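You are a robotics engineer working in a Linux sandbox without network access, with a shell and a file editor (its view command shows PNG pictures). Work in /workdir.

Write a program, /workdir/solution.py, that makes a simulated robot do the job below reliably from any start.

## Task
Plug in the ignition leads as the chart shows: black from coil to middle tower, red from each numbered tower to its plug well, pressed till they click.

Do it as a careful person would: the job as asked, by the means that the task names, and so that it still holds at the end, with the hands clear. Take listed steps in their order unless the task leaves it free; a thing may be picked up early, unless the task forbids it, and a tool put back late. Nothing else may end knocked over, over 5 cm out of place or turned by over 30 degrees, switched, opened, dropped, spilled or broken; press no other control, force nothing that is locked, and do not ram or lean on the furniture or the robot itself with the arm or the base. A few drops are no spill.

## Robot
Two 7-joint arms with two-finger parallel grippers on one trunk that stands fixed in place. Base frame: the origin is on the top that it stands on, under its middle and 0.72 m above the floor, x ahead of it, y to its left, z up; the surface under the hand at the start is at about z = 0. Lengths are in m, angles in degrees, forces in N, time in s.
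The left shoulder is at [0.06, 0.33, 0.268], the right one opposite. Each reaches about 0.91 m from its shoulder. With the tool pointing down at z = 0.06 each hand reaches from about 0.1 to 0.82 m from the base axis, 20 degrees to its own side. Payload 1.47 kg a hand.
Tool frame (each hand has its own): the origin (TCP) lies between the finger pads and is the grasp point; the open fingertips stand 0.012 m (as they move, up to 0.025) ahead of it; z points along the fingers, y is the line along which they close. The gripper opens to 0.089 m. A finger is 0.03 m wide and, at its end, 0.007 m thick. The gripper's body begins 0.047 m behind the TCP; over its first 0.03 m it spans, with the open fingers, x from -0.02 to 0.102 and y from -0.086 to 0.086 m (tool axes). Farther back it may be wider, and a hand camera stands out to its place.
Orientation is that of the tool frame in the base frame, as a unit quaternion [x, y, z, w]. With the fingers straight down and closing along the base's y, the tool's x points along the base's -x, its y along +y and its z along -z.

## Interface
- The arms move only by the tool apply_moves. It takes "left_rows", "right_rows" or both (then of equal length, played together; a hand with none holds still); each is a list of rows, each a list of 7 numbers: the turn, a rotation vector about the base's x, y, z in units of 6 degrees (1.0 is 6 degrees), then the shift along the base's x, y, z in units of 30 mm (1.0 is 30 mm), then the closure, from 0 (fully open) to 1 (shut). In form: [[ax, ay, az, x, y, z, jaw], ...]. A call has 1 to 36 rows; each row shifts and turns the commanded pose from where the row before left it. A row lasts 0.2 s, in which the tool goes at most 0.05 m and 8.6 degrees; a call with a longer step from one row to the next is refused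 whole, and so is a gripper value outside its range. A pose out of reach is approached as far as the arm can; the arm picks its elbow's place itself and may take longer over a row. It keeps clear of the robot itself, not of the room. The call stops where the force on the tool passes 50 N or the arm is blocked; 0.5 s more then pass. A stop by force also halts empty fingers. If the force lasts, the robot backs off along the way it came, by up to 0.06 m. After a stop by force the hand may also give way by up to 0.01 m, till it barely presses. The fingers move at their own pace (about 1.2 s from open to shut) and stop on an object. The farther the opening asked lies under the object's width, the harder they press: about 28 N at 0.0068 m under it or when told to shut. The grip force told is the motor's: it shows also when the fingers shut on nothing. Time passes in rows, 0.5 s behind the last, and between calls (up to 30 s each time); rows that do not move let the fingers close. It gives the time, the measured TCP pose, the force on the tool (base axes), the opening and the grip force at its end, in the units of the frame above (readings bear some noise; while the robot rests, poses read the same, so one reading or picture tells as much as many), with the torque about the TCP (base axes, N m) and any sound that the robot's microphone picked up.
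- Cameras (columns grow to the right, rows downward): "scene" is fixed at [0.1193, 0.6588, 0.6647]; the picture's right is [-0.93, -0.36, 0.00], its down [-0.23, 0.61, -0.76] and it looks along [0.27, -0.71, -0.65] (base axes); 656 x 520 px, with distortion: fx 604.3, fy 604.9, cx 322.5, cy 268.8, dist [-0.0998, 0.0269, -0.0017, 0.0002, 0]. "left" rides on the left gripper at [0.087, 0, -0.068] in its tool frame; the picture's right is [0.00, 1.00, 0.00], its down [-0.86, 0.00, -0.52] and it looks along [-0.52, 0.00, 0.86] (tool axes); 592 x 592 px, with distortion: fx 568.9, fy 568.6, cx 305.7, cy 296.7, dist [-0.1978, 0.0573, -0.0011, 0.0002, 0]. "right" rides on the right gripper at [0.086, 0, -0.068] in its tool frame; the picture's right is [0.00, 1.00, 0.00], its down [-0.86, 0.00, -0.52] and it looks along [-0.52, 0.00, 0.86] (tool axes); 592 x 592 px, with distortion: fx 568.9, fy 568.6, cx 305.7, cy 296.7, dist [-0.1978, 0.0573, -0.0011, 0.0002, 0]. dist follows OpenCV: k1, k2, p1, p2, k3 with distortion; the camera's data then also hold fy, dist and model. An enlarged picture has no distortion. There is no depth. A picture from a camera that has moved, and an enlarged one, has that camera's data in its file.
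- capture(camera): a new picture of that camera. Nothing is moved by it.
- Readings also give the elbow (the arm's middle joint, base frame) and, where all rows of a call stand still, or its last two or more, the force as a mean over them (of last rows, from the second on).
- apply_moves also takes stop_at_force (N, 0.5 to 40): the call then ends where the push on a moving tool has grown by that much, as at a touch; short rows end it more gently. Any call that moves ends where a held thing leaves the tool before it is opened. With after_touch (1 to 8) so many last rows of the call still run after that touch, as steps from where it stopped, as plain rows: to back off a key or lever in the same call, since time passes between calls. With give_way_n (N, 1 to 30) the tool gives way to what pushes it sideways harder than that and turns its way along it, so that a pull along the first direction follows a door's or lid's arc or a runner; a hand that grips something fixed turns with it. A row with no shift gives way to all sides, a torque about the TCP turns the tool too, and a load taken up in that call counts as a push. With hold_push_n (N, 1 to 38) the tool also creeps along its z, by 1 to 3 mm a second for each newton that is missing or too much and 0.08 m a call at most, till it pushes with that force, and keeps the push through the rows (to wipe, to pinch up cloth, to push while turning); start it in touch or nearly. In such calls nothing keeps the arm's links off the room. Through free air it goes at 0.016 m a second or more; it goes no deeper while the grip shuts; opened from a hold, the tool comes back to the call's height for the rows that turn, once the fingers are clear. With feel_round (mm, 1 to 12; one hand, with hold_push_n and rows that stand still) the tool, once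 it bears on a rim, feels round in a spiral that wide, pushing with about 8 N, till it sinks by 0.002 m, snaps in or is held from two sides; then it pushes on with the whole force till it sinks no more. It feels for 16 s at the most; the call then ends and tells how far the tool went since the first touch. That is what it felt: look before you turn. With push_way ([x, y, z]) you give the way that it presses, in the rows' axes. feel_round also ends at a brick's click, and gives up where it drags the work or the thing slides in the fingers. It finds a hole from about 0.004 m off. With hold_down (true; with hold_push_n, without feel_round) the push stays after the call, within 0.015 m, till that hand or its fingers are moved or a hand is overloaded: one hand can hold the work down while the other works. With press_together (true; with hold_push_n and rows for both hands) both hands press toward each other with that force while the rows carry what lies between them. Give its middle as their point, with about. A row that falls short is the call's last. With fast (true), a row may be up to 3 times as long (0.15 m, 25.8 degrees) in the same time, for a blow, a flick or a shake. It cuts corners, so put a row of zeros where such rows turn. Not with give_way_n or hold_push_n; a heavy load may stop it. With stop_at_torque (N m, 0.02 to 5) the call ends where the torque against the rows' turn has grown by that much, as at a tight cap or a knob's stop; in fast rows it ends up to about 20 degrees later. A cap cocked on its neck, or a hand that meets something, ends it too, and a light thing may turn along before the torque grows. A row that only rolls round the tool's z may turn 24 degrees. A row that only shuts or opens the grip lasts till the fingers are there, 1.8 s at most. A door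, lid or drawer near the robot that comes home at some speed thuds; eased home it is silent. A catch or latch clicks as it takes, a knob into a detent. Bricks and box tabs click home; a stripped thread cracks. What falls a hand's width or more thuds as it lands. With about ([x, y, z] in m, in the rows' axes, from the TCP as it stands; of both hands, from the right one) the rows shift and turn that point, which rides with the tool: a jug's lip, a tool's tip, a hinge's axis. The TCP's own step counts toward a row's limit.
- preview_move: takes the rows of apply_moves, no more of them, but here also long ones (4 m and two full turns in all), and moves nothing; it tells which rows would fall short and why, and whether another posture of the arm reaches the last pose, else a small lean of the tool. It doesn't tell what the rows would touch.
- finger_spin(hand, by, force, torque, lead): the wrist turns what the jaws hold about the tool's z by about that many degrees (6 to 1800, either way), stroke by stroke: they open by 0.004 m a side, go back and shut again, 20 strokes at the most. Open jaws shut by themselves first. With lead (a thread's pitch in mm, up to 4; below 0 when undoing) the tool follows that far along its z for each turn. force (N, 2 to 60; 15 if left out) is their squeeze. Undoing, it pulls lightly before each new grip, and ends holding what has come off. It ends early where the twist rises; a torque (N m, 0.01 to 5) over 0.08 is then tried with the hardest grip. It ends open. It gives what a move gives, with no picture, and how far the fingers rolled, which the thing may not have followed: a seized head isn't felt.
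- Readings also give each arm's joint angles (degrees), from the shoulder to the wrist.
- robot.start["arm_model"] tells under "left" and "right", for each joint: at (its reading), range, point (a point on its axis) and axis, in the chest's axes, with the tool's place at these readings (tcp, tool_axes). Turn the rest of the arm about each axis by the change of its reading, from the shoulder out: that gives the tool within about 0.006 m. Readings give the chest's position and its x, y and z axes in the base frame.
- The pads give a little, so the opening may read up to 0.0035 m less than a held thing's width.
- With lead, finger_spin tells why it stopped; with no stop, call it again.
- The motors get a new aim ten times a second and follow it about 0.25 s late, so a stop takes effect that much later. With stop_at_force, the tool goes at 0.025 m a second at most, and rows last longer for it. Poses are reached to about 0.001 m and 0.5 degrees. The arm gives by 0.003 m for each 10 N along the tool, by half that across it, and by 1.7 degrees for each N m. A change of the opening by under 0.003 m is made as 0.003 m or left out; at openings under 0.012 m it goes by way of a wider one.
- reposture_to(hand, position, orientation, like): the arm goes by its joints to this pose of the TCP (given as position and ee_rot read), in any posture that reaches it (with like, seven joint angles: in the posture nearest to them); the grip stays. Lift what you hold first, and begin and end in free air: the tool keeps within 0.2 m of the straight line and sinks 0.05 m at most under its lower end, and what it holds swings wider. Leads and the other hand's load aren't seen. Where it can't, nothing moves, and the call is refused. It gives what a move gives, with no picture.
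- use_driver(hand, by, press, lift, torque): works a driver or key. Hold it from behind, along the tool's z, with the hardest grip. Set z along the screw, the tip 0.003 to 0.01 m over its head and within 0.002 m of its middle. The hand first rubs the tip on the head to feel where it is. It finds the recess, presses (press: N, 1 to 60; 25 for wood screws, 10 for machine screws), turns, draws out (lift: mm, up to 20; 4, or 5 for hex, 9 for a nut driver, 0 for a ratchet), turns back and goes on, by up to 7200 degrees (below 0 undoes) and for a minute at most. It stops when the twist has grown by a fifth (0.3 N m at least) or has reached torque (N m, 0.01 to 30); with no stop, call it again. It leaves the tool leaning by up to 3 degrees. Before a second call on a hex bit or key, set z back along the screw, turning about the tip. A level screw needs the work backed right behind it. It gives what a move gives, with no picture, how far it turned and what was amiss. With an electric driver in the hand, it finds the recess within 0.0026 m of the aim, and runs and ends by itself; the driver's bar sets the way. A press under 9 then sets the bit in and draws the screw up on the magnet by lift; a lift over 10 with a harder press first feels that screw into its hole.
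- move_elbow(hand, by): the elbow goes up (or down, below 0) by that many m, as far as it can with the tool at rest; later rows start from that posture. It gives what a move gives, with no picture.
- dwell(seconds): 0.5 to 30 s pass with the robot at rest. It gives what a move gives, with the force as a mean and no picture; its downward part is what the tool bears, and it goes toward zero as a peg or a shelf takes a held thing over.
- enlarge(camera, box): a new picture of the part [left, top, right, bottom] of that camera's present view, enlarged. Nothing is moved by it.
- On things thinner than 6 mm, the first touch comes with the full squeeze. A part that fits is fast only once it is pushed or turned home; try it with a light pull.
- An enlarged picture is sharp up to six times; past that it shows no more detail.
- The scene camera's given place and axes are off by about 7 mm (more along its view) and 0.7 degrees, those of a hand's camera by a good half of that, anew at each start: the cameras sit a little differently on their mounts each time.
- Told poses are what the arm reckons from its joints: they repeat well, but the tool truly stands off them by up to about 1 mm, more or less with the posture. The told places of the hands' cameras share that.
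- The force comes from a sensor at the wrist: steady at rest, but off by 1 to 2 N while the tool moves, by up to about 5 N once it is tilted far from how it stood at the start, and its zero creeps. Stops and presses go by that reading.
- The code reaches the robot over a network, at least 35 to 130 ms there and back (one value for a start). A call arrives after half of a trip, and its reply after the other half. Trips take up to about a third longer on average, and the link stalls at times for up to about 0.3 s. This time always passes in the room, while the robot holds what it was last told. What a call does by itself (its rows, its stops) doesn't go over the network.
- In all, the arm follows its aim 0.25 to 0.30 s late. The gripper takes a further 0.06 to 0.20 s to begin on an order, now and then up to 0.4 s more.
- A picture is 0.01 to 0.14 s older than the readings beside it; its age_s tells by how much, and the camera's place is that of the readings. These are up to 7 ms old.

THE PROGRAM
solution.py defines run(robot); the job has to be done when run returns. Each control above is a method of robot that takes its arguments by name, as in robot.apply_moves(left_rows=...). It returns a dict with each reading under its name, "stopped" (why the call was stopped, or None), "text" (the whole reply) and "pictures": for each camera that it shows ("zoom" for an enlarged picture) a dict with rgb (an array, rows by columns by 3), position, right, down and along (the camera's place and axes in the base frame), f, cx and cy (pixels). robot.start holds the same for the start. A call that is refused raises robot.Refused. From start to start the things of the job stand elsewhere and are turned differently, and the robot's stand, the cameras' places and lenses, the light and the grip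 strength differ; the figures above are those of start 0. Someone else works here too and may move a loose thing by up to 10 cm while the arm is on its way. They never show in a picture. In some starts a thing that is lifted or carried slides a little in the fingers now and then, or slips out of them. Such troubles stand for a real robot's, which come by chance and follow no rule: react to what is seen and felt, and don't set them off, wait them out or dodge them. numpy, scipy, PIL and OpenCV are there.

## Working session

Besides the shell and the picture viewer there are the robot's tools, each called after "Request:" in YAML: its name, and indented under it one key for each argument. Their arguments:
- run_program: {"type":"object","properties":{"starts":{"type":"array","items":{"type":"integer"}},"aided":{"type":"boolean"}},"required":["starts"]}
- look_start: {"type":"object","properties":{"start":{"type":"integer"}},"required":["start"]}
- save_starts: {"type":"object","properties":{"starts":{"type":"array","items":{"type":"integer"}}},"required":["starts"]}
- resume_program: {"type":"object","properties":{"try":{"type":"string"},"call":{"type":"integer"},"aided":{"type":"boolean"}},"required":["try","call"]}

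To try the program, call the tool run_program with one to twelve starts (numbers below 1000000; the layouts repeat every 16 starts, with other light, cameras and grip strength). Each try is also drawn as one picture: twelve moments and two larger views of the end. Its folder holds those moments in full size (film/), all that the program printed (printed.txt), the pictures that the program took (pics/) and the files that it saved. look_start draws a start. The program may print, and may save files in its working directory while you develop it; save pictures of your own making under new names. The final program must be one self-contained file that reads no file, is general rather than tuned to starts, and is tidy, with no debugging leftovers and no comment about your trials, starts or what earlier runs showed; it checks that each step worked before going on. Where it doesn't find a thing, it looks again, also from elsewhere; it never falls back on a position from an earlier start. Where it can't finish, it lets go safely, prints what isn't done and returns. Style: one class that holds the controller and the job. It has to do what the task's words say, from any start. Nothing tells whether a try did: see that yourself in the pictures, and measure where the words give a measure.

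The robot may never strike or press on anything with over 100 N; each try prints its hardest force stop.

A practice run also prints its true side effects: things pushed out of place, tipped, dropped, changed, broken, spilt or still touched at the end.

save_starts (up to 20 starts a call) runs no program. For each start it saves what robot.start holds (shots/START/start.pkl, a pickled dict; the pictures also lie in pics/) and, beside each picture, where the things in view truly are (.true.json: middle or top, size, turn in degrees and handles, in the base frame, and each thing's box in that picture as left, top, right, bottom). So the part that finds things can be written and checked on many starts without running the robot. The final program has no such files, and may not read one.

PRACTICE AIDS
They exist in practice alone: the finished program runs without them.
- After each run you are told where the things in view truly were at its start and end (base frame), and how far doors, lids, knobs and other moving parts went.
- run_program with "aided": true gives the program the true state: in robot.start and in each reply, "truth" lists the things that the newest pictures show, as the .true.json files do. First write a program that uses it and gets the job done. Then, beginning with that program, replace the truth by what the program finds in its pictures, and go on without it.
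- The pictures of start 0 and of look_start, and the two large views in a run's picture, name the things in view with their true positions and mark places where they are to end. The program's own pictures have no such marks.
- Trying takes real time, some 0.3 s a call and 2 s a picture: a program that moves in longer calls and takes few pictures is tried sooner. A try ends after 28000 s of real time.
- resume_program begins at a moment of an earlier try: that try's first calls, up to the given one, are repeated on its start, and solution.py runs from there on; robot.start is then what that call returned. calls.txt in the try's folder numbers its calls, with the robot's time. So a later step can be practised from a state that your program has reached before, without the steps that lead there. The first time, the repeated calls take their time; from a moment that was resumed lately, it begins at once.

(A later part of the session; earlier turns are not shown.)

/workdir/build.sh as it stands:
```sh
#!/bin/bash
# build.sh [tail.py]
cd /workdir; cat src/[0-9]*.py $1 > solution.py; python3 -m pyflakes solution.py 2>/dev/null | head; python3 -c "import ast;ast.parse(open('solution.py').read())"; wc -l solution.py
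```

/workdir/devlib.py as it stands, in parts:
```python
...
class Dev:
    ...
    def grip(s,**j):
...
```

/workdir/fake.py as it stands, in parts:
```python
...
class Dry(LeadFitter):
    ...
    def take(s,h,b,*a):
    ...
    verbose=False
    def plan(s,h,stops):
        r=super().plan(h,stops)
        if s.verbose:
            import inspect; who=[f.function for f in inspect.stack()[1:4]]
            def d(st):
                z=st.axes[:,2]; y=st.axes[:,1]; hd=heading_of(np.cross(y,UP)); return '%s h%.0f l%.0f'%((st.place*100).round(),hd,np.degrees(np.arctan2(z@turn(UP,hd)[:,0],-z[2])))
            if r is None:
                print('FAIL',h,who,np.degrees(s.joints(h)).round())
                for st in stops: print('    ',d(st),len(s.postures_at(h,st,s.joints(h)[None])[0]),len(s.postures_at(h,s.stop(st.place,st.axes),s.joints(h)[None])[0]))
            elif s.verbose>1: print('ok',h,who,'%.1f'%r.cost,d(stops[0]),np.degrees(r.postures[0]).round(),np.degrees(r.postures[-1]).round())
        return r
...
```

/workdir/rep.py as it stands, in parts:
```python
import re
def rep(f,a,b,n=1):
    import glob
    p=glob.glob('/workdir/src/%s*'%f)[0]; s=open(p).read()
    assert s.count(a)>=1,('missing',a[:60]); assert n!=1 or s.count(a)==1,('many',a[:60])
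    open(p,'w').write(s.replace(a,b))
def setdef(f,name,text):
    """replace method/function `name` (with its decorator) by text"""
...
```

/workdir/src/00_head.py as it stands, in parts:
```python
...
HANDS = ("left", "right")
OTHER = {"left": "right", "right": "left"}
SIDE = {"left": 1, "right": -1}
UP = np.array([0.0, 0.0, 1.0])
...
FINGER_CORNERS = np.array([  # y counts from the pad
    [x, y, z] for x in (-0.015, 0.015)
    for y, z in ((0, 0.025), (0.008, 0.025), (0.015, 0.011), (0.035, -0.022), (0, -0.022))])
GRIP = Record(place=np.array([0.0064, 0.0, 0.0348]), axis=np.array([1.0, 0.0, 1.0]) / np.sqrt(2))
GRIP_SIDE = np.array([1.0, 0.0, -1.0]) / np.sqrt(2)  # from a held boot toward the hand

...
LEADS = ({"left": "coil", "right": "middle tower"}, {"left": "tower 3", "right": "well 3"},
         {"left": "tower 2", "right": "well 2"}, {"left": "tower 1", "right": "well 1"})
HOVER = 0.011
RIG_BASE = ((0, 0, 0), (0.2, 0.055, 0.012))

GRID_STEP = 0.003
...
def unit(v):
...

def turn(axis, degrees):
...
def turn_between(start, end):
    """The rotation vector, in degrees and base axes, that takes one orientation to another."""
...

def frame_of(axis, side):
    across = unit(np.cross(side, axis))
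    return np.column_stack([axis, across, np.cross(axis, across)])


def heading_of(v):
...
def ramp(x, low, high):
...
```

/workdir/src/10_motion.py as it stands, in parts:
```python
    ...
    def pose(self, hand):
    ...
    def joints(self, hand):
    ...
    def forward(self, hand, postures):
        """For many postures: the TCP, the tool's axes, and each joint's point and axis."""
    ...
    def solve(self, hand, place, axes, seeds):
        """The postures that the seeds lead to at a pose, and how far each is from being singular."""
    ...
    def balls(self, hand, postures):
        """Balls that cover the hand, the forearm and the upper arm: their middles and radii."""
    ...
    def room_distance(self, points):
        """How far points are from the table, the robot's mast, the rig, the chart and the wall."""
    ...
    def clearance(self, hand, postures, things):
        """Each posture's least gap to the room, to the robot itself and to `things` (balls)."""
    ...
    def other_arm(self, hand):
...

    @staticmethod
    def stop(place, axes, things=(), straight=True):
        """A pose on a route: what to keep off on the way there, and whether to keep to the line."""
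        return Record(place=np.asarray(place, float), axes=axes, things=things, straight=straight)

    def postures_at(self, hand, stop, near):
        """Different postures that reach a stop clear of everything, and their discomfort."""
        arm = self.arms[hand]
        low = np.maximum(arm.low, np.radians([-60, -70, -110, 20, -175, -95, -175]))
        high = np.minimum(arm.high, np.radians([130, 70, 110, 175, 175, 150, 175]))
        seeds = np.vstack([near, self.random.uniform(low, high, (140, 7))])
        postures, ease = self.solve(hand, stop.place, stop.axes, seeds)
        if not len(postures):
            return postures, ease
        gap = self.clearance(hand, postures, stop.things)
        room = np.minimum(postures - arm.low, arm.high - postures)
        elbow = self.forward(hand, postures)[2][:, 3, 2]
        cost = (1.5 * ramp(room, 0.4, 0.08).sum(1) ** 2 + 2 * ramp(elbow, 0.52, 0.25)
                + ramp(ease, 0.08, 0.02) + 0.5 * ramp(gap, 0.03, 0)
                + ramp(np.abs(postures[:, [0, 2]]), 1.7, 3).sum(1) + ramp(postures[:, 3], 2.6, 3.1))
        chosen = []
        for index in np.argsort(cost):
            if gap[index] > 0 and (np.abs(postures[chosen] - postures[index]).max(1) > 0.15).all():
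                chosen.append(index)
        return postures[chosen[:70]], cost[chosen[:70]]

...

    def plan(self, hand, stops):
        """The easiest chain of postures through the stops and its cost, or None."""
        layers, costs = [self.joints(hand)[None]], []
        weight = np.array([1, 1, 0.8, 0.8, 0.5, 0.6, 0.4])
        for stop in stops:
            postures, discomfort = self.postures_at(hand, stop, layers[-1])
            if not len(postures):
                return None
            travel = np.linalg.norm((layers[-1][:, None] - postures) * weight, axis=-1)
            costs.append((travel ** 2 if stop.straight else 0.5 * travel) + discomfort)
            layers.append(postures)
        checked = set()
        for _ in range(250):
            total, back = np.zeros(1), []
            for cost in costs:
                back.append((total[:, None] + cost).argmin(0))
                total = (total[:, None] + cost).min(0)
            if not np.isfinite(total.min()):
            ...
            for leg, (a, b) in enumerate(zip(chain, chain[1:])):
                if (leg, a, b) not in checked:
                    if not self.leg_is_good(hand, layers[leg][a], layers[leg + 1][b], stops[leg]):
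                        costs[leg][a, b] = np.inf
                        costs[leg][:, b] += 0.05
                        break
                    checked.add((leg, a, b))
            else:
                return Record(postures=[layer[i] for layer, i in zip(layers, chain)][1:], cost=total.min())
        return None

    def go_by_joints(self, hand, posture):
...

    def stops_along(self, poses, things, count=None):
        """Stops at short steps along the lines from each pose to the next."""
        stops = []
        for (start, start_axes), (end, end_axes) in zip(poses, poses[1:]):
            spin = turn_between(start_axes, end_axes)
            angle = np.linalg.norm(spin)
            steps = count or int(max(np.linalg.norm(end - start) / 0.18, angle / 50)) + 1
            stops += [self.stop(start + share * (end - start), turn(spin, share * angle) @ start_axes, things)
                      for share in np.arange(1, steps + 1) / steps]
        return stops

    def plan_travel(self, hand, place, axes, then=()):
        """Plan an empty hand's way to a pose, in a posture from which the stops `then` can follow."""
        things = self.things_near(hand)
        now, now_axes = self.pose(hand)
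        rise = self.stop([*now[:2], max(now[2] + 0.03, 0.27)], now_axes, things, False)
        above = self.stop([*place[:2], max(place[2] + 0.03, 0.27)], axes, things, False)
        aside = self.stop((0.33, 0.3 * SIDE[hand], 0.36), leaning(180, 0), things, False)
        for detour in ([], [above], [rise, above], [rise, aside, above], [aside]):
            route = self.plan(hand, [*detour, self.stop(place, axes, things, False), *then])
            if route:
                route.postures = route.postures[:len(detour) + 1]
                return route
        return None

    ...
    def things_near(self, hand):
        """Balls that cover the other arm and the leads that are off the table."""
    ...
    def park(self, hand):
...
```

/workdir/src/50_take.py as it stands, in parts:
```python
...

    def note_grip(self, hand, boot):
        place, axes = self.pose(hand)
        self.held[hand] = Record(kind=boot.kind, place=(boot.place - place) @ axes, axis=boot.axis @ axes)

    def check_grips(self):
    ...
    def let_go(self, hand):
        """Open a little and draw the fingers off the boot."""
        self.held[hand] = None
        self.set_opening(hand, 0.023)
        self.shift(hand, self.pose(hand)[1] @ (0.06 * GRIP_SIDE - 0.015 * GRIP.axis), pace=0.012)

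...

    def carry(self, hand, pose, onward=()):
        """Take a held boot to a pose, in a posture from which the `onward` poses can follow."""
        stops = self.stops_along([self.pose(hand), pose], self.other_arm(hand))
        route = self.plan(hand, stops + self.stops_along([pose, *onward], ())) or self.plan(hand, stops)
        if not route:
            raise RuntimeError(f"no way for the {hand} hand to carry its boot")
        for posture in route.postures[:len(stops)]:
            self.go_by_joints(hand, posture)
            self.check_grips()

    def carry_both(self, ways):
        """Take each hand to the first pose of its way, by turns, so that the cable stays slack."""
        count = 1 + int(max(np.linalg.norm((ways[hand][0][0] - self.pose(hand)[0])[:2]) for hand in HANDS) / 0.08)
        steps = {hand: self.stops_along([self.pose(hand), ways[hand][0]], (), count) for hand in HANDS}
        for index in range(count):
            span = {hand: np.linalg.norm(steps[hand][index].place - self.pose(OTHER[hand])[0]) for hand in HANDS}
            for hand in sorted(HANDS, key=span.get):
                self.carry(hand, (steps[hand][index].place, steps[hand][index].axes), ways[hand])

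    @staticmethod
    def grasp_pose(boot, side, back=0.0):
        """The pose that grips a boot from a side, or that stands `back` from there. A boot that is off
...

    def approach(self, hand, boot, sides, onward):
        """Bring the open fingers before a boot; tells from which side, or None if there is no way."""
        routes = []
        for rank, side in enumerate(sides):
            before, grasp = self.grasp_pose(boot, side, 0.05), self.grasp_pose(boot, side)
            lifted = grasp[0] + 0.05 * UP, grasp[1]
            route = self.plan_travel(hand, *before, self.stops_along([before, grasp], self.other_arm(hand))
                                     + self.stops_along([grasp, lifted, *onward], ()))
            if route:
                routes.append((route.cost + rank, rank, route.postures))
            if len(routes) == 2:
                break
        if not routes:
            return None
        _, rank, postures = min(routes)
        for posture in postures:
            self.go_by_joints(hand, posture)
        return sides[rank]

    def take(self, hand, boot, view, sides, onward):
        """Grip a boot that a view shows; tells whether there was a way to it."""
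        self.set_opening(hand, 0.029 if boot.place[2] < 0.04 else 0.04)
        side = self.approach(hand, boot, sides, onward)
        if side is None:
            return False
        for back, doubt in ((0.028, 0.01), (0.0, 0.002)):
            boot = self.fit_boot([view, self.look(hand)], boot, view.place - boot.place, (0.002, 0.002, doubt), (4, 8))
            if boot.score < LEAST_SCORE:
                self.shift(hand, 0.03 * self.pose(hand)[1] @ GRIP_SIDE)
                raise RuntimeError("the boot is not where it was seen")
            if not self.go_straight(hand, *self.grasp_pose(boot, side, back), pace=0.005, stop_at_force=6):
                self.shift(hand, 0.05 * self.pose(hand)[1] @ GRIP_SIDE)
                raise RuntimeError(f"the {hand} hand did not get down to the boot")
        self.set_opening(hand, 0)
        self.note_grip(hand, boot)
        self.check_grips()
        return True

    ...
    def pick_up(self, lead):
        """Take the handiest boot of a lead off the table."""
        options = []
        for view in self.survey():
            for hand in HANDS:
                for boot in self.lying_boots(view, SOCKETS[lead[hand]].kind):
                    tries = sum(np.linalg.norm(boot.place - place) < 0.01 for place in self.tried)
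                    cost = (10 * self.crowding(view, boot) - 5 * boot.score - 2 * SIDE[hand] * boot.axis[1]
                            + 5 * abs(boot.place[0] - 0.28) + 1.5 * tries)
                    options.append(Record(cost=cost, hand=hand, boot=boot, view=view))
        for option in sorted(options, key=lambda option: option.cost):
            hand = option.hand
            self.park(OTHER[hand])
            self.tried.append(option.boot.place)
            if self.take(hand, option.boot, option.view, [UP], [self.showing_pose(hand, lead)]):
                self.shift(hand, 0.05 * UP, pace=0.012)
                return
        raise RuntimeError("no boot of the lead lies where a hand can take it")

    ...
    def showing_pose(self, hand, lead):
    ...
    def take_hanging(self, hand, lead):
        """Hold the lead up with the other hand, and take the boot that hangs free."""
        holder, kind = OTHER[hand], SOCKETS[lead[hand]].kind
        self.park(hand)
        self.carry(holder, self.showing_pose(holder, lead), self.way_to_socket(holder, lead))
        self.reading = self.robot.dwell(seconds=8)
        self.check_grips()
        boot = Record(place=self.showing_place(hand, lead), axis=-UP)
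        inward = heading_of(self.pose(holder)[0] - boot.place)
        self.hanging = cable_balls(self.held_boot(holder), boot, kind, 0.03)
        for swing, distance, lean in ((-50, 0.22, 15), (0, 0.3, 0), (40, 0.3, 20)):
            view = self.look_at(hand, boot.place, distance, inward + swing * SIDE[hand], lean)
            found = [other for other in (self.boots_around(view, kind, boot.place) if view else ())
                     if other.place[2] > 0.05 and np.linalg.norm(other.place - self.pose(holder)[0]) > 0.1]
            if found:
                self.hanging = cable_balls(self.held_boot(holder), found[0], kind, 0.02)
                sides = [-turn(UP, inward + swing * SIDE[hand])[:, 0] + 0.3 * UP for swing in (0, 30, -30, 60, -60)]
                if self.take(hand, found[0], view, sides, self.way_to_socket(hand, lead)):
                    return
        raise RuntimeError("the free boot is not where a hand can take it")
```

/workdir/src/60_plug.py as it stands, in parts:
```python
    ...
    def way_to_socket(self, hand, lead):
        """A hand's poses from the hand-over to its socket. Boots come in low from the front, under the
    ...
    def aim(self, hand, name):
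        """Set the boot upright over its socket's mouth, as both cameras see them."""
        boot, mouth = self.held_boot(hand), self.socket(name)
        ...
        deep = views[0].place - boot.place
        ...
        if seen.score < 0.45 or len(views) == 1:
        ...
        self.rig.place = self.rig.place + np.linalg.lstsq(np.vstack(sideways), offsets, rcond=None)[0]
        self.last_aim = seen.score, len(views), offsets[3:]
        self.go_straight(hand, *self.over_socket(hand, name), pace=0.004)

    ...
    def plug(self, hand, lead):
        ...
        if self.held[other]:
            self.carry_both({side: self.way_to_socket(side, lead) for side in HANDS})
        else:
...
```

```bash
cd /workdir && python3 - <<'E'
import sys,re; sys.path.insert(0,'/workdir')
from rep import *
setdef('10','stop','''
    @staticmethod
    def stop(place, axes, things=(), straight=True, play=0.0):
        """A pose on a route: what to keep off on the way there, whether to keep to the line, and by
        about how many degrees the tool may stand otherwise."""
        return Record(place=np.asarray(place, float), axes=axes, things=things, straight=straight, play=play)
''')
rep('10','''        postures, ease = self.solve(hand, stop.place, stop.axes, seeds)
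''','''        swings = Rotation.from_rotvec(self.random.normal(0, stop.play, (len(seeds), 3)), degrees=True)
        postures, ease = self.solve(hand, stop.place, swings.as_matrix() @ stop.axes, seeds)
''')
rep('10','''        elbow = self.forward(hand, postures)[2][:, 3, 2]
''','''        _, tool, points, _ = self.forward(hand, postures)
        elbow, swing = points[:, 3, 2], np.linalg.norm(turn_between(stop.axes, tool), axis=1)
''')
rep('10','ramp(gap, 0.03, 0)\n','ramp(gap, 0.03, 0) + (swing / 30) ** 2\n')
rep('10','(140, 7)','(300, 7)')
rep('10','[-60, -70, -110, 20, -175, -95, -175]','[-90, -70, -120, 20, -175, -95, -175]')
rep('10','[130, 70, 110, 175, 175, 150, 175]','[130, 70, 120, 175, 175, 130, 175]')
rep('10','return postures[chosen[:70]], cost[chosen[:70]]','return postures[chosen[:150]], cost[chosen[:150]]')
setdef('10','stops_along','''
    def stops_along(self, poses, things, play=0.0, count=1):
        """Stops along the lines from each pose to the next, at least `count` a line. The poses
        themselves are to be met exactly."""
        stops = []
        for (start, start_axes), (end, end_axes) in zip(poses, poses[1:]):
            spin = turn_between(start_axes, end_axes)
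            angle = np.linalg.norm(spin)
            steps = max(count, int(max(np.linalg.norm(end - start) / 0.18, angle / 50)) + 1)
            stops += [self.stop(start + share * (end - start), turn(spin, share * angle) @ start_axes, things,
                                play=play * (share < 1)) for share in np.arange(1, steps + 1) / steps]
        return stops
''')
setdef('50','carry','''
    def carry(self, hand, pose, onward=()):
        """Take a held boot to a pose, if it can be in a posture from which the `onward` poses can follow."""
        for ahead in (self.stops_along([pose, *onward], (), *LOOSELY), []):
            routes = []
            for manner in ((), LOOSELY):
                stops = self.stops_along([self.pose(hand), pose], self.other_arm(hand), *manner)
                routes.append(self.plan(hand, stops, ahead))
            if any(routes):
                for posture in min(filter(None, routes), key=lambda route: route.cost).postures:
                    self.go_by_joints(hand, posture)
                    self.check_grips()
                return
        raise RuntimeError(f"no way for the {hand} hand to carry its boot")
''')
setdef('50','carry_both','''
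    def carry_both(self, ways):
        """Take each hand to the first pose of its way, by turns, so that the cable stays slack."""
        starts = {hand: self.pose(hand) for hand in HANDS}
        count = 1 + int(max(np.linalg.norm((ways[hand][0][0] - starts[hand][0])[:2]) for hand in HANDS) / 0.09)
        for share in np.arange(1, count + 1) / count:
            poses = {hand: pose_between(starts[hand], ways[hand][0], share) for hand in HANDS}
            spans = {hand: np.linalg.norm(poses[hand][0] - self.pose(OTHER[hand])[0]) for hand in HANDS}
            for hand in sorted(HANDS, key=spans.get):
                self.carry(hand, poses[hand], ways[hand][int(share):])
''')
setdef('10','stops_along','''
    def stops_along(self, poses, things, play=0.0, count=1):
        """Stops along the lines from each pose to the next, at least `count` a line. The poses
        themselves are to be met exactly."""
        stops = []
        for start, end in zip(poses, poses[1:]):
            length = max(np.linalg.norm(end[0] - start[0]) / 0.18, np.linalg.norm(turn_between(start[1], end[1])) / 50)
            steps = max(count, int(length) + 1)
            stops += [self.stop(*pose_between(start, end, share), things, play=play * (share < 1))
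                      for share in np.arange(1, steps + 1) / steps]
        return stops
''')
rep('00','def frame_of(','''def pose_between(start, end, share):
    spin = Rotation.from_rotvec(share * turn_between(start[1], end[1]), degrees=True)
    return start[0] + share * (end[0] - start[0]), spin.as_matrix() @ start[1]


def frame_of(''')
rep('00','HOVER = 0.011\n','HOVER = 0.011\nLOOSELY = (14.0, 3)\n')
rep('10','''    def plan(self, hand, stops):
        """The easiest chain of postures through the stops and its cost, or None."""
        layers, costs = [self.joints(hand)[None]], []
''','''    def plan(self, hand, stops, ahead=()):
        """The easiest chain of postures through the stops that leaves a way on through the stops
        `ahead`, and its cost, or None."""
        count, stops = len(stops), [*stops, *ahead]
        layers, costs = [self.joints(hand)[None]], []
''')
rep('10','zip(layers, chain)][1:], cost','zip(layers, chain)][1:count + 1], cost')
rep('10','''            route = self.plan(hand, [*detour, self.stop(place, axes, things, False), *then])
            if route:
                route.postures = route.postures[:len(detour) + 1]
''','''            route = self.plan(hand, [*detour, self.stop(place, axes, things, False)], then)
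            if route:
''')
rep('10','''0.5 * travel) + discomfort)''','''0.5 * travel) + (0.3 if stop.play else 1) * discomfort)''')
rep('50','''self.stops_along([grasp, lifted, *onward], ()))''','''[self.stop(*lifted)] + self.stops_along([lifted, *onward], (), *LOOSELY))''')
rep('50','[UP], [self.showing_pose(hand, lead)])','[UP], [self.showing_pose(hand, lead), *self.way_to_socket(hand, lead)])')
s=open('fake.py').read()
s=s.replace("def plan(s,h,stops):\n        r=super().plan(h,stops)","def plan(s,h,stops,ahead=()):\n        r=super().plan(h,stops,ahead); stops=[*stops,*ahead]")
open('fake.py','w').write(s)
E
cat > fall.sh <<'E'
(OMP_NUM_THREADS=1 OPENBLAS_NUM_THREADS=1 python3 fake.py 0 1 2 3 4 5 6 7 > f1.txt 2>&1 & OMP_NUM_THREADS=1 OPENBLAS_NUM_THREADS=1 python3 fake.py 8 9 10 11 12 13 14 15 >f2.txt 2>&1; wait; cat f1.txt f2.txt | uniq | cut -c1-200)
E
bash fall.sh
```

```text
0 0 [0.42 0.06] -100 L r mr cl L r w3 t3 R! L r w2 t2 L r w1 t1 calls 213 27s
Trying again: no boot of the lead lies where a hand can take it.
1 3 [ 0.42 -0.01] -86 L r mr cl L r w3 t3 L! R! L r w2 t2 L! R! R! R! L! R! L! R! R! L! R! R! L! R! R! R! L! R! L! R! R! L! R! R! too many tries calls 223 28s
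2 0 [ 0.4  -0.04] -90 L r mr cl R l w3 t3 R! L r w2 t2 L r w1 t1 calls 195 23s
Trying again: no boot of the lead lies where a hand can take it.
3 2 [0.41 0.02] -92 L r mr cl L r w3 t3 R l w2 t2 R! L! R! L! L! R! L! R! R! L! R! L! L! R! L! R! too many tries calls 219 25s
Trying again: no boot of the lead lies where a hand can take it.
4 4 [ 0.38 -0.15] -95 L! R l mr cl L r w3 t3 R! L! R! L! R! L! L! R! L! R! L! R! L! R! R! L! R! L! L! R! L! R! R! L! R! L! L! R! R! L! L! R! too many tries calls 173 110s
5 0 [ 0.45 -0.04] -95 L r mr cl L r w3 t3 R l w2 t2 R l w1 t1 calls 195 19s
6 0 [0.41 0.02] -85 L r mr cl R l w3 t3 L r w2 t2 R l w1 t1 calls 199 20s
Trying again: no boot of the lead lies where a hand can take it.
7 2 [ 0.4  -0.01] -83 L! R l mr cl R l w3 t3 L r w2 t2 R! L! R! L! R! L! L! R! R! L! L! R! R! L! R! L! too many tries calls 220 69s
8 0 [0.4  0.01] -97 L r mr cl L r w3 t3 L r w2 t2 R l w1 t1 calls 203 21s
Trying again: no boot of the lead lies where a hand can take it.
9 2 [ 0.45 -0.04] -81 L r mr cl R l w3 t3 R l w2 t2 L! R! L! R! L! R! L! R! L! R! L! R! L! R! L! R! too many tries calls 218 28s
10 0 [0.42 0.02] -75 R l mr cl L! R l w3 t3 R l w2 t2 R l w1 t1 calls 201 20s
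11 0 [0.4  0.03] -80 L! R l mr cl R l w3 t3 R l w2 t2 R l w1 t1 calls 204 22s
12 0 [0.42 0.09] -84 L r mr cl R l w3 t3 R l w2 t2 L r w1 t1 calls 218 22s
Trying again: the free boot is not where a hand can take it.
13 4 [0.41 0.14] -78 L r mr cl L! R l! l! l! l! l! l! l! l! l! l! l! l! l! l! l! l! l! l! l! l! l! too many tries calls 138 157s
14 0 [ 0.43 -0.02] -100 L r mr cl L r w3 t3 R! L r w2 t2 L r w1 t1 calls 204 27s
15 0 [ 0.42 -0.01] -96 L r mr cl L r w3 t3 R! L r w2 t2 R l w1 t1 calls 202 24s
```

```bash
cd /workdir && cat > k3.py <<'E'
from fake import *
for n in range(16):
    s=Dry(n); s.rig=s.true_rig
    for h in HANDS: s.park(h)
    rows={}
    for b in s.B:
        h='left' if b.kind=='short' or b.kind=='black' and b.axis[1]>0 else 'right'
        o=''
        for back in (0,.05):
            p,R=s.grasp_pose(b,UP,back); arm=s.arms[h]
            Q,_=s.solve(h,p,R,s.random.uniform(np.radians([-90, -70, -120, 20, -175, -95, -175]),np.radians([130, 70, 120, 175, 175, 130, 175]),(300,7)))
            if not len(Q): o+=' IK'; continue
            s.plugged=set(); g=s.clearance(h,Q,s.things_near(h)).max(); s.plugged={k for l in LEADS[:3] for k in l.values()}; g2=s.clearance(h,Q,s.things_near(h)).max()
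            m,r=s.balls(h,Q); gg=s.room_distance(m)-r; k=gg[gg.min(1).argmax()].argmin()
            if g<0.001 or g2<0.001 and b.kind!='black': o+=' room %.0f(ball %d) arcs %.0f;'%(g*1000,k,g2*1000)
        loc=(b.place-s.rig.place)@s.rig.axes
        rows.setdefault(b.lead,[]).append('%s uv %s hd %.0f%s'%(b.kind,(loc[:2]*1000).round(),heading_of(b.axis@s.rig.axes),o) if o else 'ok')
    for k,v in rows.items():
        if v!=['ok','ok']: print(n,' | '.join(v))
E
python3 k3.py
```

```text
1 ok
1 long uv [ 104. -110.] hd -104 room -13(ball 10) arcs -44; room 21(ball 15) arcs -30; | short uv [-248.  -79.] hd -179 room -4(ball 6) arcs -5; | long uv [144. -87.] hd -2 room -10(ball 5) arcs -10;
2 ok | long uv [224. -80.] hd 4 room -10(ball 5) arcs -10;
3 short uv [-177.  -94.] hd 180 room -4(ball 8) arcs -4; | long uv [ 215. -102.] hd -2 room -3(ball 5) arcs -3;
4 black uv [-202. -310.] hd -168 room -27(ball 5) arcs -27; room -27(ball 5) arcs -27; | ok
6 ok | black uv [-19.  -6.] hd 60 room -8(ball 1) arcs -8;
6 ok | long uv [231. -78.] hd 6 room -10(ball 5) arcs -10;
9 short uv [-118. -108.] hd -171 room -10(ball 4) arcs -10; | long uv [273. -75.] hd 2 room -4(ball 7) arcs -4;
10 short uv [-123.  -88.] hd 170 room -9(ball 4) arcs -9; | ok
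11 ok
11 short uv [-254.  -60.] hd 158 room -1(ball 4) arcs -1; | ok
13 short uv [-140.  -98.] hd 178 room -8(ball 4) arcs -8; | long uv [ 252. -103.] hd -1 room -0(ball 5) arcs -1;
15 short uv [-102.  -99.] hd -179 room -7(ball 4) arcs -7; | ok
```

```bash
cd /workdir && python3 - <<'E'
import sys,re; sys.path.insert(0,'/workdir')
from rep import *
setdef('50','grasp_pose','''
    @staticmethod
    def grasp_pose(boot, side, twist, back=0.0):
        """The pose that grips a boot from a side, or that stands `back` from there. `twist` rolls,
        pitches and yaws the hand about the grip. The boot goes as deep in as the table allows."""
        axes = (frame_of(boot.axis, side) @ Rotation.from_rotvec(twist, degrees=True).as_matrix()
                @ frame_of(GRIP.axis, GRIP_SIDE).T)
        place = boot.place - GRIP_BACK * boot.axis - axes @ (GRIP.place - GRIP_BACK * GRIP.axis)
        lowest = min((place + (FINGER_CORNERS + [0, 0.015, 0]) * [1, way, 1] @ axes.T)[:, 2].min() for way in (1, -1))
        return place + (back - np.clip(lowest - 0.0003, -0.002, 0.003)) * axes @ GRIP_SIDE, axes
''')
setdef('50','approach','''
    def approach(self, hand, boot, side, twists, onward):
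        """Bring the open fingers before a boot; tells with which twist, or None if there is no way."""
        routes = []
        for twist in twists:
            before, grasp = self.grasp_pose(boot, side, twist, 0.05), self.grasp_pose(boot, side, twist)
            lifted = grasp[0] + 0.05 * UP, grasp[1]
            route = self.plan_travel(hand, *before, [self.stop(*grasp, self.other_arm(hand)), self.stop(*lifted),
                                                     *self.stops_along([lifted, *onward], (), *LOOSELY)])
            if route:
                routes.append((route.cost + 0.03 * np.linalg.norm(twist), twist, route.postures))
            if len(routes) == 2:
                break
        if not routes:
            return None
        _, twist, postures = min(routes)
        for posture in postures:
            self.go_by_joints(hand, posture)
        return twist
''')
rep('50','def take(self, hand, boot, view, sides, onward):','def take(self, hand, boot, view, side, twists, onward):')
rep('50','''        side = self.approach(hand, boot, sides, onward)
        if side is None:''','''        twist = self.approach(hand, boot, side, twists, onward)
        if twist is None:''')
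rep('50','self.grasp_pose(boot, side, back)','self.grasp_pose(boot, side, twist, back)')
rep('50','''            if self.take(hand, option.boot, option.view, [UP], [self.showing_pose(hand, lead), *self.way_to_socket(hand, lead)]):''','''            if self.take(hand, option.boot, option.view, UP, [(0, 0, yaw) for yaw in (0, 10, -10, 18, -18)],
                         [self.showing_pose(hand, lead), *self.way_to_socket(hand, lead)]):''')
rep('50','''                sides = [-turn(UP, inward + swing * SIDE[hand])[:, 0] + 0.3 * UP for swing in (0, 30, -30, 60, -60)]
                if self.take(hand, found[0], view, sides, self.way_to_socket(hand, lead)):''','''                if self.take(hand, found[0], view, 0.3 * UP - turn(UP, inward)[:, 0],
                             [(roll, 0, 0) for roll in (0, 30, -30, 60, -60)], self.way_to_socket(hand, lead)):''')
rep('50','''Record(kind=boot.kind, place=(boot.place - place) @ axes, axis=boot.axis @ axes)''','''Record(kind=boot.kind, place=(boot.place - place) @ axes * keep, axis=unit(boot.axis @ axes * keep))''')
rep('50','def note_grip(self, hand, boot):','def note_grip(self, hand, boot, keep=(1, 1, 1)):')
rep('50','''        self.note_grip(hand, boot)''','''        self.note_grip(hand, boot, (1, 0, 1))''')
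rep('50','0.06 * GRIP_SIDE - 0.015 * GRIP.axis','0.045 * GRIP_SIDE - 0.02 * GRIP.axis')
rep('60','0.06)','0.04)',0)
rep('00','GRIP_SIDE =','GRIP_BACK = 0.0227  # from the shoulder to the middle of the grip\nGRIP_SIDE =')
rep('10','''        things = self.things_near(hand)
        now, now_axes = self.pose(hand)
''','''        things = self.things_near(hand)
        now, now_axes = self.pose(hand)
        if not all(len(self.postures_at(hand, stop, self.joints(hand))[0]) for stop in (self.stop(place, axes, things), *then[:1])):
            return None
''')
E
bash fall.sh
```

```text
0 0 [0.42 0.06] -100 R l mr cl L r w3 t3 R l w2 t2 L r w1 nolook right 50.0 t1 calls 203 30s
1 0 [ 0.42 -0.01] -86 R l mr cl L r w3 t3 R! L r w2 t2 L r w1 t1 calls 200 24s
2 0 [ 0.4  -0.04] -90 R l mr cl L r w3 t3 L r w2 t2 R l w1 t1 calls 217 25s
3 0 [0.41 0.02] -92 R l mr cl L r w3 t3 L r w2 t2 R l w1 t1 calls 207 25s
4 0 [ 0.38 -0.15] -95 R l mr cl L r w3! t3 L! R l w2 t2 R l w1! t1 calls 210 50s
5 0 [ 0.45 -0.04] -95 R l mr cl L r w3 t3 R l w2 t2 L r w1 t1 calls 199 24s
6 0 [0.41 0.02] -85 L r mr cl L r w3 t3 R l w2 t2 L r w1 t1 calls 205 29s
7 0 [ 0.4  -0.01] -83 R l mr cl R l w3 t3 L r w2 t2 L! R l w1 t1 calls 200 38s
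8 0 [0.4  0.01] -97 R l mr cl L r w3 t3 L r w2 t2 R l w1 t1 calls 212 23s
9 0 [ 0.45 -0.04] -81 R l mr cl R l w3 t3 L! R l w2 t2 R l w1 t1 calls 206 35s
10 0 [0.42 0.02] -75 R l mr cl R l w3 t3 R l w2 t2 R l w1 t1 calls 208 24s
11 0 [0.4  0.03] -80 R l mr cl R l w3 t3 R l w2 t2 L r w1 t1 calls 209 25s
12 0 [0.42 0.09] -84 R l mr cl L r w3 t3 L r w2 t2 L r w1 t1 calls 209 26s
13 0 [0.41 0.14] -78 R l mr cl L r w3 t3 R l w2 t2 R l w1 t1 calls 220 25s
14 0 [ 0.43 -0.02] -100 R l mr cl L r w3 t3 L r w2 t2 R l w1 t1 calls 204 25s
15 0 [ 0.42 -0.01] -96 R l mr cl R l w3 t3 R l w2 t2 L r w1 t1 calls 200 23s
```

```bash
cd /workdir && cat > dev.py <<'E'


# ======================================================= DEV TAIL
import pickle,time,traceback
np.set_printoptions(suppress=True,linewidth=250,precision=1)
def true_boots(T):
    out=[];C=[(np.array(c),t['name']) for t in T or () if 'corners' in t and 'lead' in t['name'] for c in t['corners']]
    for t in T or ():
        if 'boot' in t['name'] and C:
            c=np.array(t['centre']); want=.032 if 'long' in t['name'] else .0232; e,n=min(C,key=lambda e:abs(np.linalg.norm(e[0]-c)-want))
            if np.linalg.norm(e-c)>.04: continue
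            d=unit(c-e); k='long' if 'long' in t['name'] else 'black' if 'coil' in n else 'short'
            out.append(Record(kind=k,place=c+d*(.003 if k=='long' else .0115),axis=d))
    return out
class Spy:
    def __init__(r,robot): r.r=robot; r.start=robot.start; r.Refused=robot.Refused; r.truth=robot.start.get('truth'); r.pics=[]; r.n=0; r.f=open('log.txt','w'); r.last=robot.start; r.stack=[]
    def say(r,*a): print('%3d %5.0f'%(r.n,r.last['clock']),*a,file=r.f,flush=True)
    def __getattr__(r,name):
        def call(**k):
            try: o=getattr(r.r,name)(**k)
            except r.Refused as e: r.say('REFUSED',name,k.get('hand'),str(e)[:200],'/'.join(r.stack)); raise
            r.n+=1
            if name in('capture','enlarge'):
                r.truth=o.get('truth'); p=dict(o['pictures']['zoom' if name=='enlarge' else k['camera']])
                p['rgb']=cv2.imencode('.png',p['rgb'])[1]
                r.pics.append(dict(n=r.n,tag='/'.join(r.stack),cam=k['camera'],pic=p,truth=r.truth,read={a:b for a,b in r.last.items() if a not in('pictures','truth')},state=pickle.dumps({a:getattr(r.s,a) for a in('held','mount','table_colour','rig','plugged','heading')})))
            else:
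                r.last=o; h=k.get('hand') or ('left' if 'left_rows' in k else 'right')
                x=[l for l in o['text'].split('\n') if not l.startswith(('left_','right_','chest','clock','left joints','right joints','truth'))]
                r.say('  .',name[:5],h,np.array(o[h+'_position'])*1000,'F',np.array(o[h+'_wrist_force']),'w %.1f/%.1f'%(o['left_width']*1000,o['right_width']*1000),np.round(o[h+'_joint angles']).astype(int),r.stack[-1:])
                if x or o['stopped']: r.say('NOTE',h,r.stack[-1:],str(x)[:330])
            return o
        return call
class Dev(LeadFitter):
    def err(s,b,deep):
        B=true_boots(s.robot.truth)
        if not B: return ''
        t=min(B,key=lambda t:np.linalg.norm(t.place-b.place)); F=frame_of(b.axis,deep)
        return 'err(ax,lat,deep) %s ang %s'%((b.place-t.place)@F*1000,np.degrees((b.axis-t.axis)@F)[1:])
    def fit_boot(s,views,boot,deep,*a,**k):
        b=super().fit_boot(views,boot,deep,*a,**k)
        if s.robot.stack[-1] not in('lying_boots','boots_around'): s.robot.say(' fit',len(views),b.kind,b.place*1000,b.axis*100,'%.2f'%b.score,s.err(b,views[-1 if 'take' in s.robot.stack else 0].place-b.place))
        return b
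def traced(name):
    f=getattr(Dev,name)
    def g(s,*a,**k):
        r=s.robot; quiet=name in('lying_boots','boots_around','look_at','park','carry','fit_rig','approach','let_go','survey')
        if not quiet: r.say('>',name,*[x for x in a if isinstance(x,str)])
        r.stack.append(name)
        try: o=f(s,*a,**k)
        except RuntimeError as e:
            if not getattr(e,'said',0): r.say('TROUBLE',e,'/'.join(r.stack)); e.said=1
            raise
        finally: r.stack.pop()
        if name=='aim':
            h=a[0]; g=s.held[h]; T=[t for t in r.truth or () if 'rig' in t['name']]
            r.say(' aim',getattr(s,'last_aim',''),'grip',(g.place-GRIP.place)@frame_of(GRIP.axis,GRIP_SIDE)*1000,'piv %.1f'%np.degrees(g.axis@GRIP_SIDE),'rig',s.rig.place*1000,'%.1f'%heading_of(s.rig.axes[:,0]),T and (T[0]['centre'],T[0]['yaw']))
        elif name in('lying_boots','boots_around'): r.say(' ',name,[(b.kind,(b.place*1000).round().astype(int).tolist(),round(float(b.score),2)) for b in o])
        elif name=='fit_rig': r.say(' fit_rig',o and (o.place*1000,round(heading_of(o.axes[:,0]),2)),{h:m*1000 for h,m in s.mount.items()} if k else '')
        elif name=='look_at' and o is None: r.say(' NO LOOK',a[0],r.stack)
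        elif name in('press_home','take','approach'): r.say(' <',name,o)
        return o
    setattr(Dev,name,g)
for _n in 'calibrate survey fit_rig pick_up take_hanging take approach plug aim press_home lying_boots boots_around look_at park carry let_go tidy take_loose lay_down check_rig check_seats take_free_end'.split():
    if hasattr(Dev,_n): traced(_n)
def run(robot):
    r=Spy(robot); s=r.s=Dev(r); t=time.time()
    try: s.run()
    except Exception: r.say(traceback.format_exc()); print(traceback.format_exc()[-600:])
    finally: pickle.dump(r.pics,open('log.pkl','wb')); print('plugged',len(s.plugged),'real %.0f s'%(time.time()-t))
E
python3 - <<'E'
import sys,re; sys.path.insert(0,'/workdir')
from rep import *
rep('60','self.last_aim = seen.score, len(views), offsets[3:]','self.last_aim = len(views), np.array(offsets[3:]) * 1000')
E
./build.sh dev.py
```

```text
1078 solution.py
```

Request:
run_program:
  starts: [0]
  aided: true

```text
start 0: the program ran to its end; ended at 388 s after 227 calls; force stops 0; side effects: ig plug3 lead a is still touched; ig plug3 lead b is still touched; picture: runs/011_start0/film.png
truly, at the start (base frame, m): coil lead middle [0.167, -0.025, 0.005]; short lead boot middle [0.175, 0.115, 0.009], turned 25.0 degrees; short lead boot middle [0.16, -0.164, 0.009], turned 175.0 degrees; spark plug lead middle [0.226, -0.054, 0.005]; short lead boot middle [0.24, 0.13, 0.009], turned 168.0 degrees; long lead boot middle [0.203, -0.246, 0.009], turned -14.0 degrees; spark plug lead middle [0.262, 0.067, 0.005]; short lead boot middle [0.265, 0.252, 0.009], turned 4.0 degrees; long lead boot middle [0.256, -0.126, 0.009], turned 179.0 degrees; spark plug lead middle [0.302, -0.007, 0.005]; short lead boot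 middle [0.31, 0.177, 0.009], turned -1.0 degrees; long lead boot middle [0.294, -0.2, 0.009], turned 180.0 degrees; ignition rig middle [0.42, 0.06, 0.046], turned -100.0 degrees; ignition chart middle [0.61, 0.009, 0.133], turned -95.0 degrees
truly, at the end (base frame, m): coil lead middle [0.433, 0.149, 0.178]; short lead boot middle [0.42, 0.104, 0.102], turned -116.0 degrees; spark plug lead middle [0.228, -0.054, 0.005]; short lead boot middle [0.249, 0.129, 0.009], turned -6.0 degrees; long lead boot middle [0.203, -0.246, 0.009], turned 173.0 degrees; spark plug lead middle [0.262, 0.067, 0.005]; short lead boot middle [0.265, 0.252, 0.009], turned 0.0 degrees; long lead boot middle [0.256, -0.126, 0.009], turned 179.0 degrees; spark plug lead middle [0.356, -0.014, 0.205]; short lead boot middle [0.306, 0.081, 0.145], turned -106.0 degrees; long lead boot middle [0.392, -0.094, 0.085], turned -158.0 degrees; ignition rig middle [0.406, 0.044, 0.046], turned -103.0 degrees; ignition chart middle [0.61, 0.009, 0.133], turned -95.0 degrees; fuse box lid middle [0.264, -0.512, 0.03], turned -95.0 degrees; main fuse middle [0.154, -0.458, 0.006], turned -95.0 degrees
Trying again: the boot is not where it was seen.
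Trying again: the right arm did not get to its place.
Trying again: no click at the well 3.
Trying again: no click at the well 3.
Trying again: no click at the well 3.
Trying again: no click at the well 3.
Traceback (most recent call last):
  File "solution.py", line 1076, in run
    try: s.run()
         ~~~~~^^
  File "solution.py", line 1002, in run
    self.fit_lead(lead)
    ~~~~~~~~~~~~~^^^^^^
  File "solution.py", line 997, in fit_lead
    raise RuntimeError("too many tries")
RuntimeError: too many tries

plugged 2 real 613 s
```

```bash
cd /workdir; grep -v '^ *[0-9]* *[0-9]*   \. ' runs/011_start0/log.txt | cut -c1-260 | head -90
```

```text
  0     0 > calibrate
 23    38  fit_rig (array([420. ,  59.3,   0. ]), np.float64(-99.89)) {'left': array([-0.8, -1.9, -2.5,  6.1,  1.8,  1.8]), 'right': array([ 5.1, -1.7, -9.5, -1.7,  3.4,  3.2])}
 23    38 > pick_up
 27    47   lying_boots [('black', [176, 125, 9], 0.66)]
 27    47   lying_boots [('black', [176, 125, 9], 0.66)]
 27    47   lying_boots [('black', [158, -176, 9], 0.69)]
 27    47   lying_boots [('black', [158, -176, 9], 0.69)]
 28    50 > take right
 31    56  < approach (0, 0, 10)
 32    56  fit 2 black [ 159.3 -175.3   11.9] [ -5.7 -99.7   4.7] 0.68 err(ax,lat,deep) [-0.  -0.2  2.9] ang [-0.8  2.7]
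 34    58  fit 2 black [ 159.  -175.2   11. ] [ -5.7 -99.7   4.6] 0.68 err(ax,lat,deep) [-0.2 -0.5  2. ] ang [-0.8  2.7]
 36    61  < take True
 37    63 > take_hanging left
 43    79   boots_around [('black', [361, 121, 164], 0.79)]
 43    79 > take left
 45    84  < approach (0, 0, 0)
 46    84  fit 2 black [361.6 121.8 165.5] [ 26.7  64.1 -72. ] 0.78 err(ax,lat,deep) [-1.6 -0.1 -0.6] ang [-0.7  0.2]
 48    86  fit 2 black [361.5 121.6 165.1] [ 26.1  63.5 -72.7] 0.78 err(ax,lat,deep) [-1.6  0.1 -1. ] ang [-0.3 -0.3]
 50    90  < take True
 50    90 > plug right
 61   108 > aim right middle tower
 63   108  fit 2 black [429.  119.8 114.1] [-11.9   4.1 -99.2] 0.66 err(ax,lat,deep) [-0.5  0.   1.8] ang [ 0.6 -0.1]
 64   110  aim (2, array([ 0. , -0.2])) grip [-0.4 -2.2  1.3] piv -0.3 rig [419.9  59.    0. ] -99.9 ([0.42, 0.06, 0.046], -100.0)
 64   110 > press_home right middle tower
 65   112 NOTE right ['press_home'] ["stopped in row 9 (right hand): the force on the tool changed by as much as was asked; the commanded pose now lies on the row's line, as far along as the tool got"]
 66   121 NOTE right ['press_home'] ['the right tool went since the first touch: [0.0004, -0.0001, -0.0065]', 'stopped in row 2 (right hand): it sank and bears again, or is held from two sides; the commanded pose is now the measured one']
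 74   132 NOTE right ['press_home'] ['heard: snap']
 77   136  < press_home True
 79   139 > plug left
 86   151 > aim left coil
 88   151  fit 2 black [446.1 217.4 116.7] [  -1.3    1.9 -100. ] 0.46 err(ax,lat,deep) [-1.2  1.1 -0.2] ang [0.3 1.3]
 89   152  aim (2, array([0.1, 0.6])) grip [0.6 0.9 4.4] piv 1.5 rig [419.8  59.6   0. ] -99.9 ([0.42, 0.06, 0.046], -100.0)
 89   152 > press_home left coil
 96   162 NOTE left ['press_home'] ['heard: snap']
 98   165  < press_home True
103   176 > pick_up
110   186   lying_boots [('short', [251, 139, 9], 0.71), ('short', [311, 187, 9], 0.71), ('short', [266, 262, 9], 0.7)]
110   186   lying_boots []
110   186   lying_boots []
110   186   lying_boots [('long', [202, -250, 8], 0.74), ('long', [293, -205, 8], 0.74), ('long', [255, -129, 8], 0.73)]
111   189 > take right
114   196  < approach (0, 0, 10)
115   196  fit 2 long [ 293.8 -203.7    7.9] [ -4.5 -99.9  -1.1] 0.72 err(ax,lat,deep) [ 0.8  0.1 -1.1] ang [ 1.1 -0.6]
117   197  fit 2 long [ 294.  -203.9    8.1] [ -4.5 -99.9  -0.7] 0.72 err(ax,lat,deep) [ 0.9  0.3 -0.9] ang [ 1.1 -0.4]
119   201  < take True
120   202 > take_hanging left
126   217   boots_around [('short', [379, 85, 155], 0.71), ('short', [293, 155, 92], 0.68)]
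126   217 > take left
129   226  < approach (0, 0, 0)
130   226  fit 2 short [374.9  89.4 161.7] [ 14.2  30.  -94.3] 0.20 err(ax,lat,deep) [-0.8  0.3 -6.7] ang [-0.6  2.4]
131   227 TROUBLE the boot is not where it was seen take_hanging/take
131   227 > take_hanging left
141   253   boots_around [('short', [354, 102, 157], 0.78), ('short', [292, 156, 91], 0.67)]
141   253 > take left
143   260  < approach (0, 0, 0)
144   260  fit 2 short [354.3 103.3 159.5] [ 11.7  27.9 -95.3] 0.77 err(ax,lat,deep) [-1.  -0.4 -1.5] ang [-1.7  1.1]
146   261  fit 2 short [354.  103.  159.3] [ 11.7  29.  -95. ] 0.78 err(ax,lat,deep) [-1.  -0.1 -1.8] ang [-1.7  1.8]
148   265  < take True
148   265 > plug right
149   266 REFUSED reposture_to right it found no way there; nothing moved plug/carry
150   268 REFUSED reposture_to right it found no way there; nothing moved plug/carry
151   269 NOTE right ['carry'] ["right hand out of reach, approached as far as the arm can: row 1 (row 1: the arm would meet the robot's body; short by 0.014 m and 5.0 degrees)"]
151   269 TROUBLE the right arm did not get to its place plug/carry
151   269 > plug right
154   276 > aim right well 3
156   276  fit 2 long [390.7 -93.2 102.6] [-14.    0.5 -99. ] 0.60 err(ax,lat,deep) [-0.6  1.2  0.5] ang [ 1.2 -2.7]
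157   278  aim (2, array([-0.2,  0.2])) grip [-1.7 -0.8  3.3] piv 7.0 rig [420.   59.4   0. ] -99.9 ([0.42, 0.06, 0.046], -100.0)
157   278 > press_home right well 3
158   280 NOTE right ['press_home'] ["stopped in row 9 (right hand): the force on the tool changed by as much as was asked; the commanded pose now lies on the row's line, as far along as the tool got"]
159   285 NOTE right ['press_home'] ['the right tool went since the first touch: [-0.0012, 0.0002, -0.0074]', 'stopped in row 2 (right hand): it sank and bears again, or is held from two sides; the commanded pose is now the measured one']
171   304  < press_home False
171   304 TROUBLE no click at the well 3 plug
171   304 > plug right
172   305 REFUSED reposture_to right it found no way there; nothing moved plug/carry
174   309 > aim right well 3
176   309  fit 2 long [395.8 -92.6 101. ] [  8.6   5.6 -99.5] 0.61 err(ax,lat,deep) [-1.   0.5  0.7] ang [ 1.  -0.8]
177   311  aim (2, array([-6.6])) grip [-1.1 -0.   1. ] piv 1.3 rig [413.8  57.6   0. ] -99.9 ([0.406, 0.044, 0.046], -103.0)
177   311 > press_home right well 3
188   331  < press_home False
188   331 TROUBLE no click at the well 3 plug
188   331 > plug right
191   336 > aim right well 3
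193   336  fit 2 long [391.3 -93.5 104. ] [ 19.5  12.4 -97.3] 0.63 err(ax,lat,deep) [-1.1  0.6  0.4] ang [ 0.3 -0.3]
194   337  aim (2, array([1.5, 0.3])) grip [-2.8  0.3 -3. ] piv -11.6 rig [413.6  59.2   0. ] -99.9 ([0.406, 0.044, 0.046], -103.0)
194   337 > press_home right well 3
203   354  < press_home False
203   354 TROUBLE no click at the well 3 plug
203   354 > plug right
208   362 > aim right well 3
210   362  fit 2 long [387.7 -92.4 104.3] [  9.    8.1 -99.3] 0.60 err(ax,lat,deep) [-1.4  0.3  0.7] ang [0.5 0.5]
```

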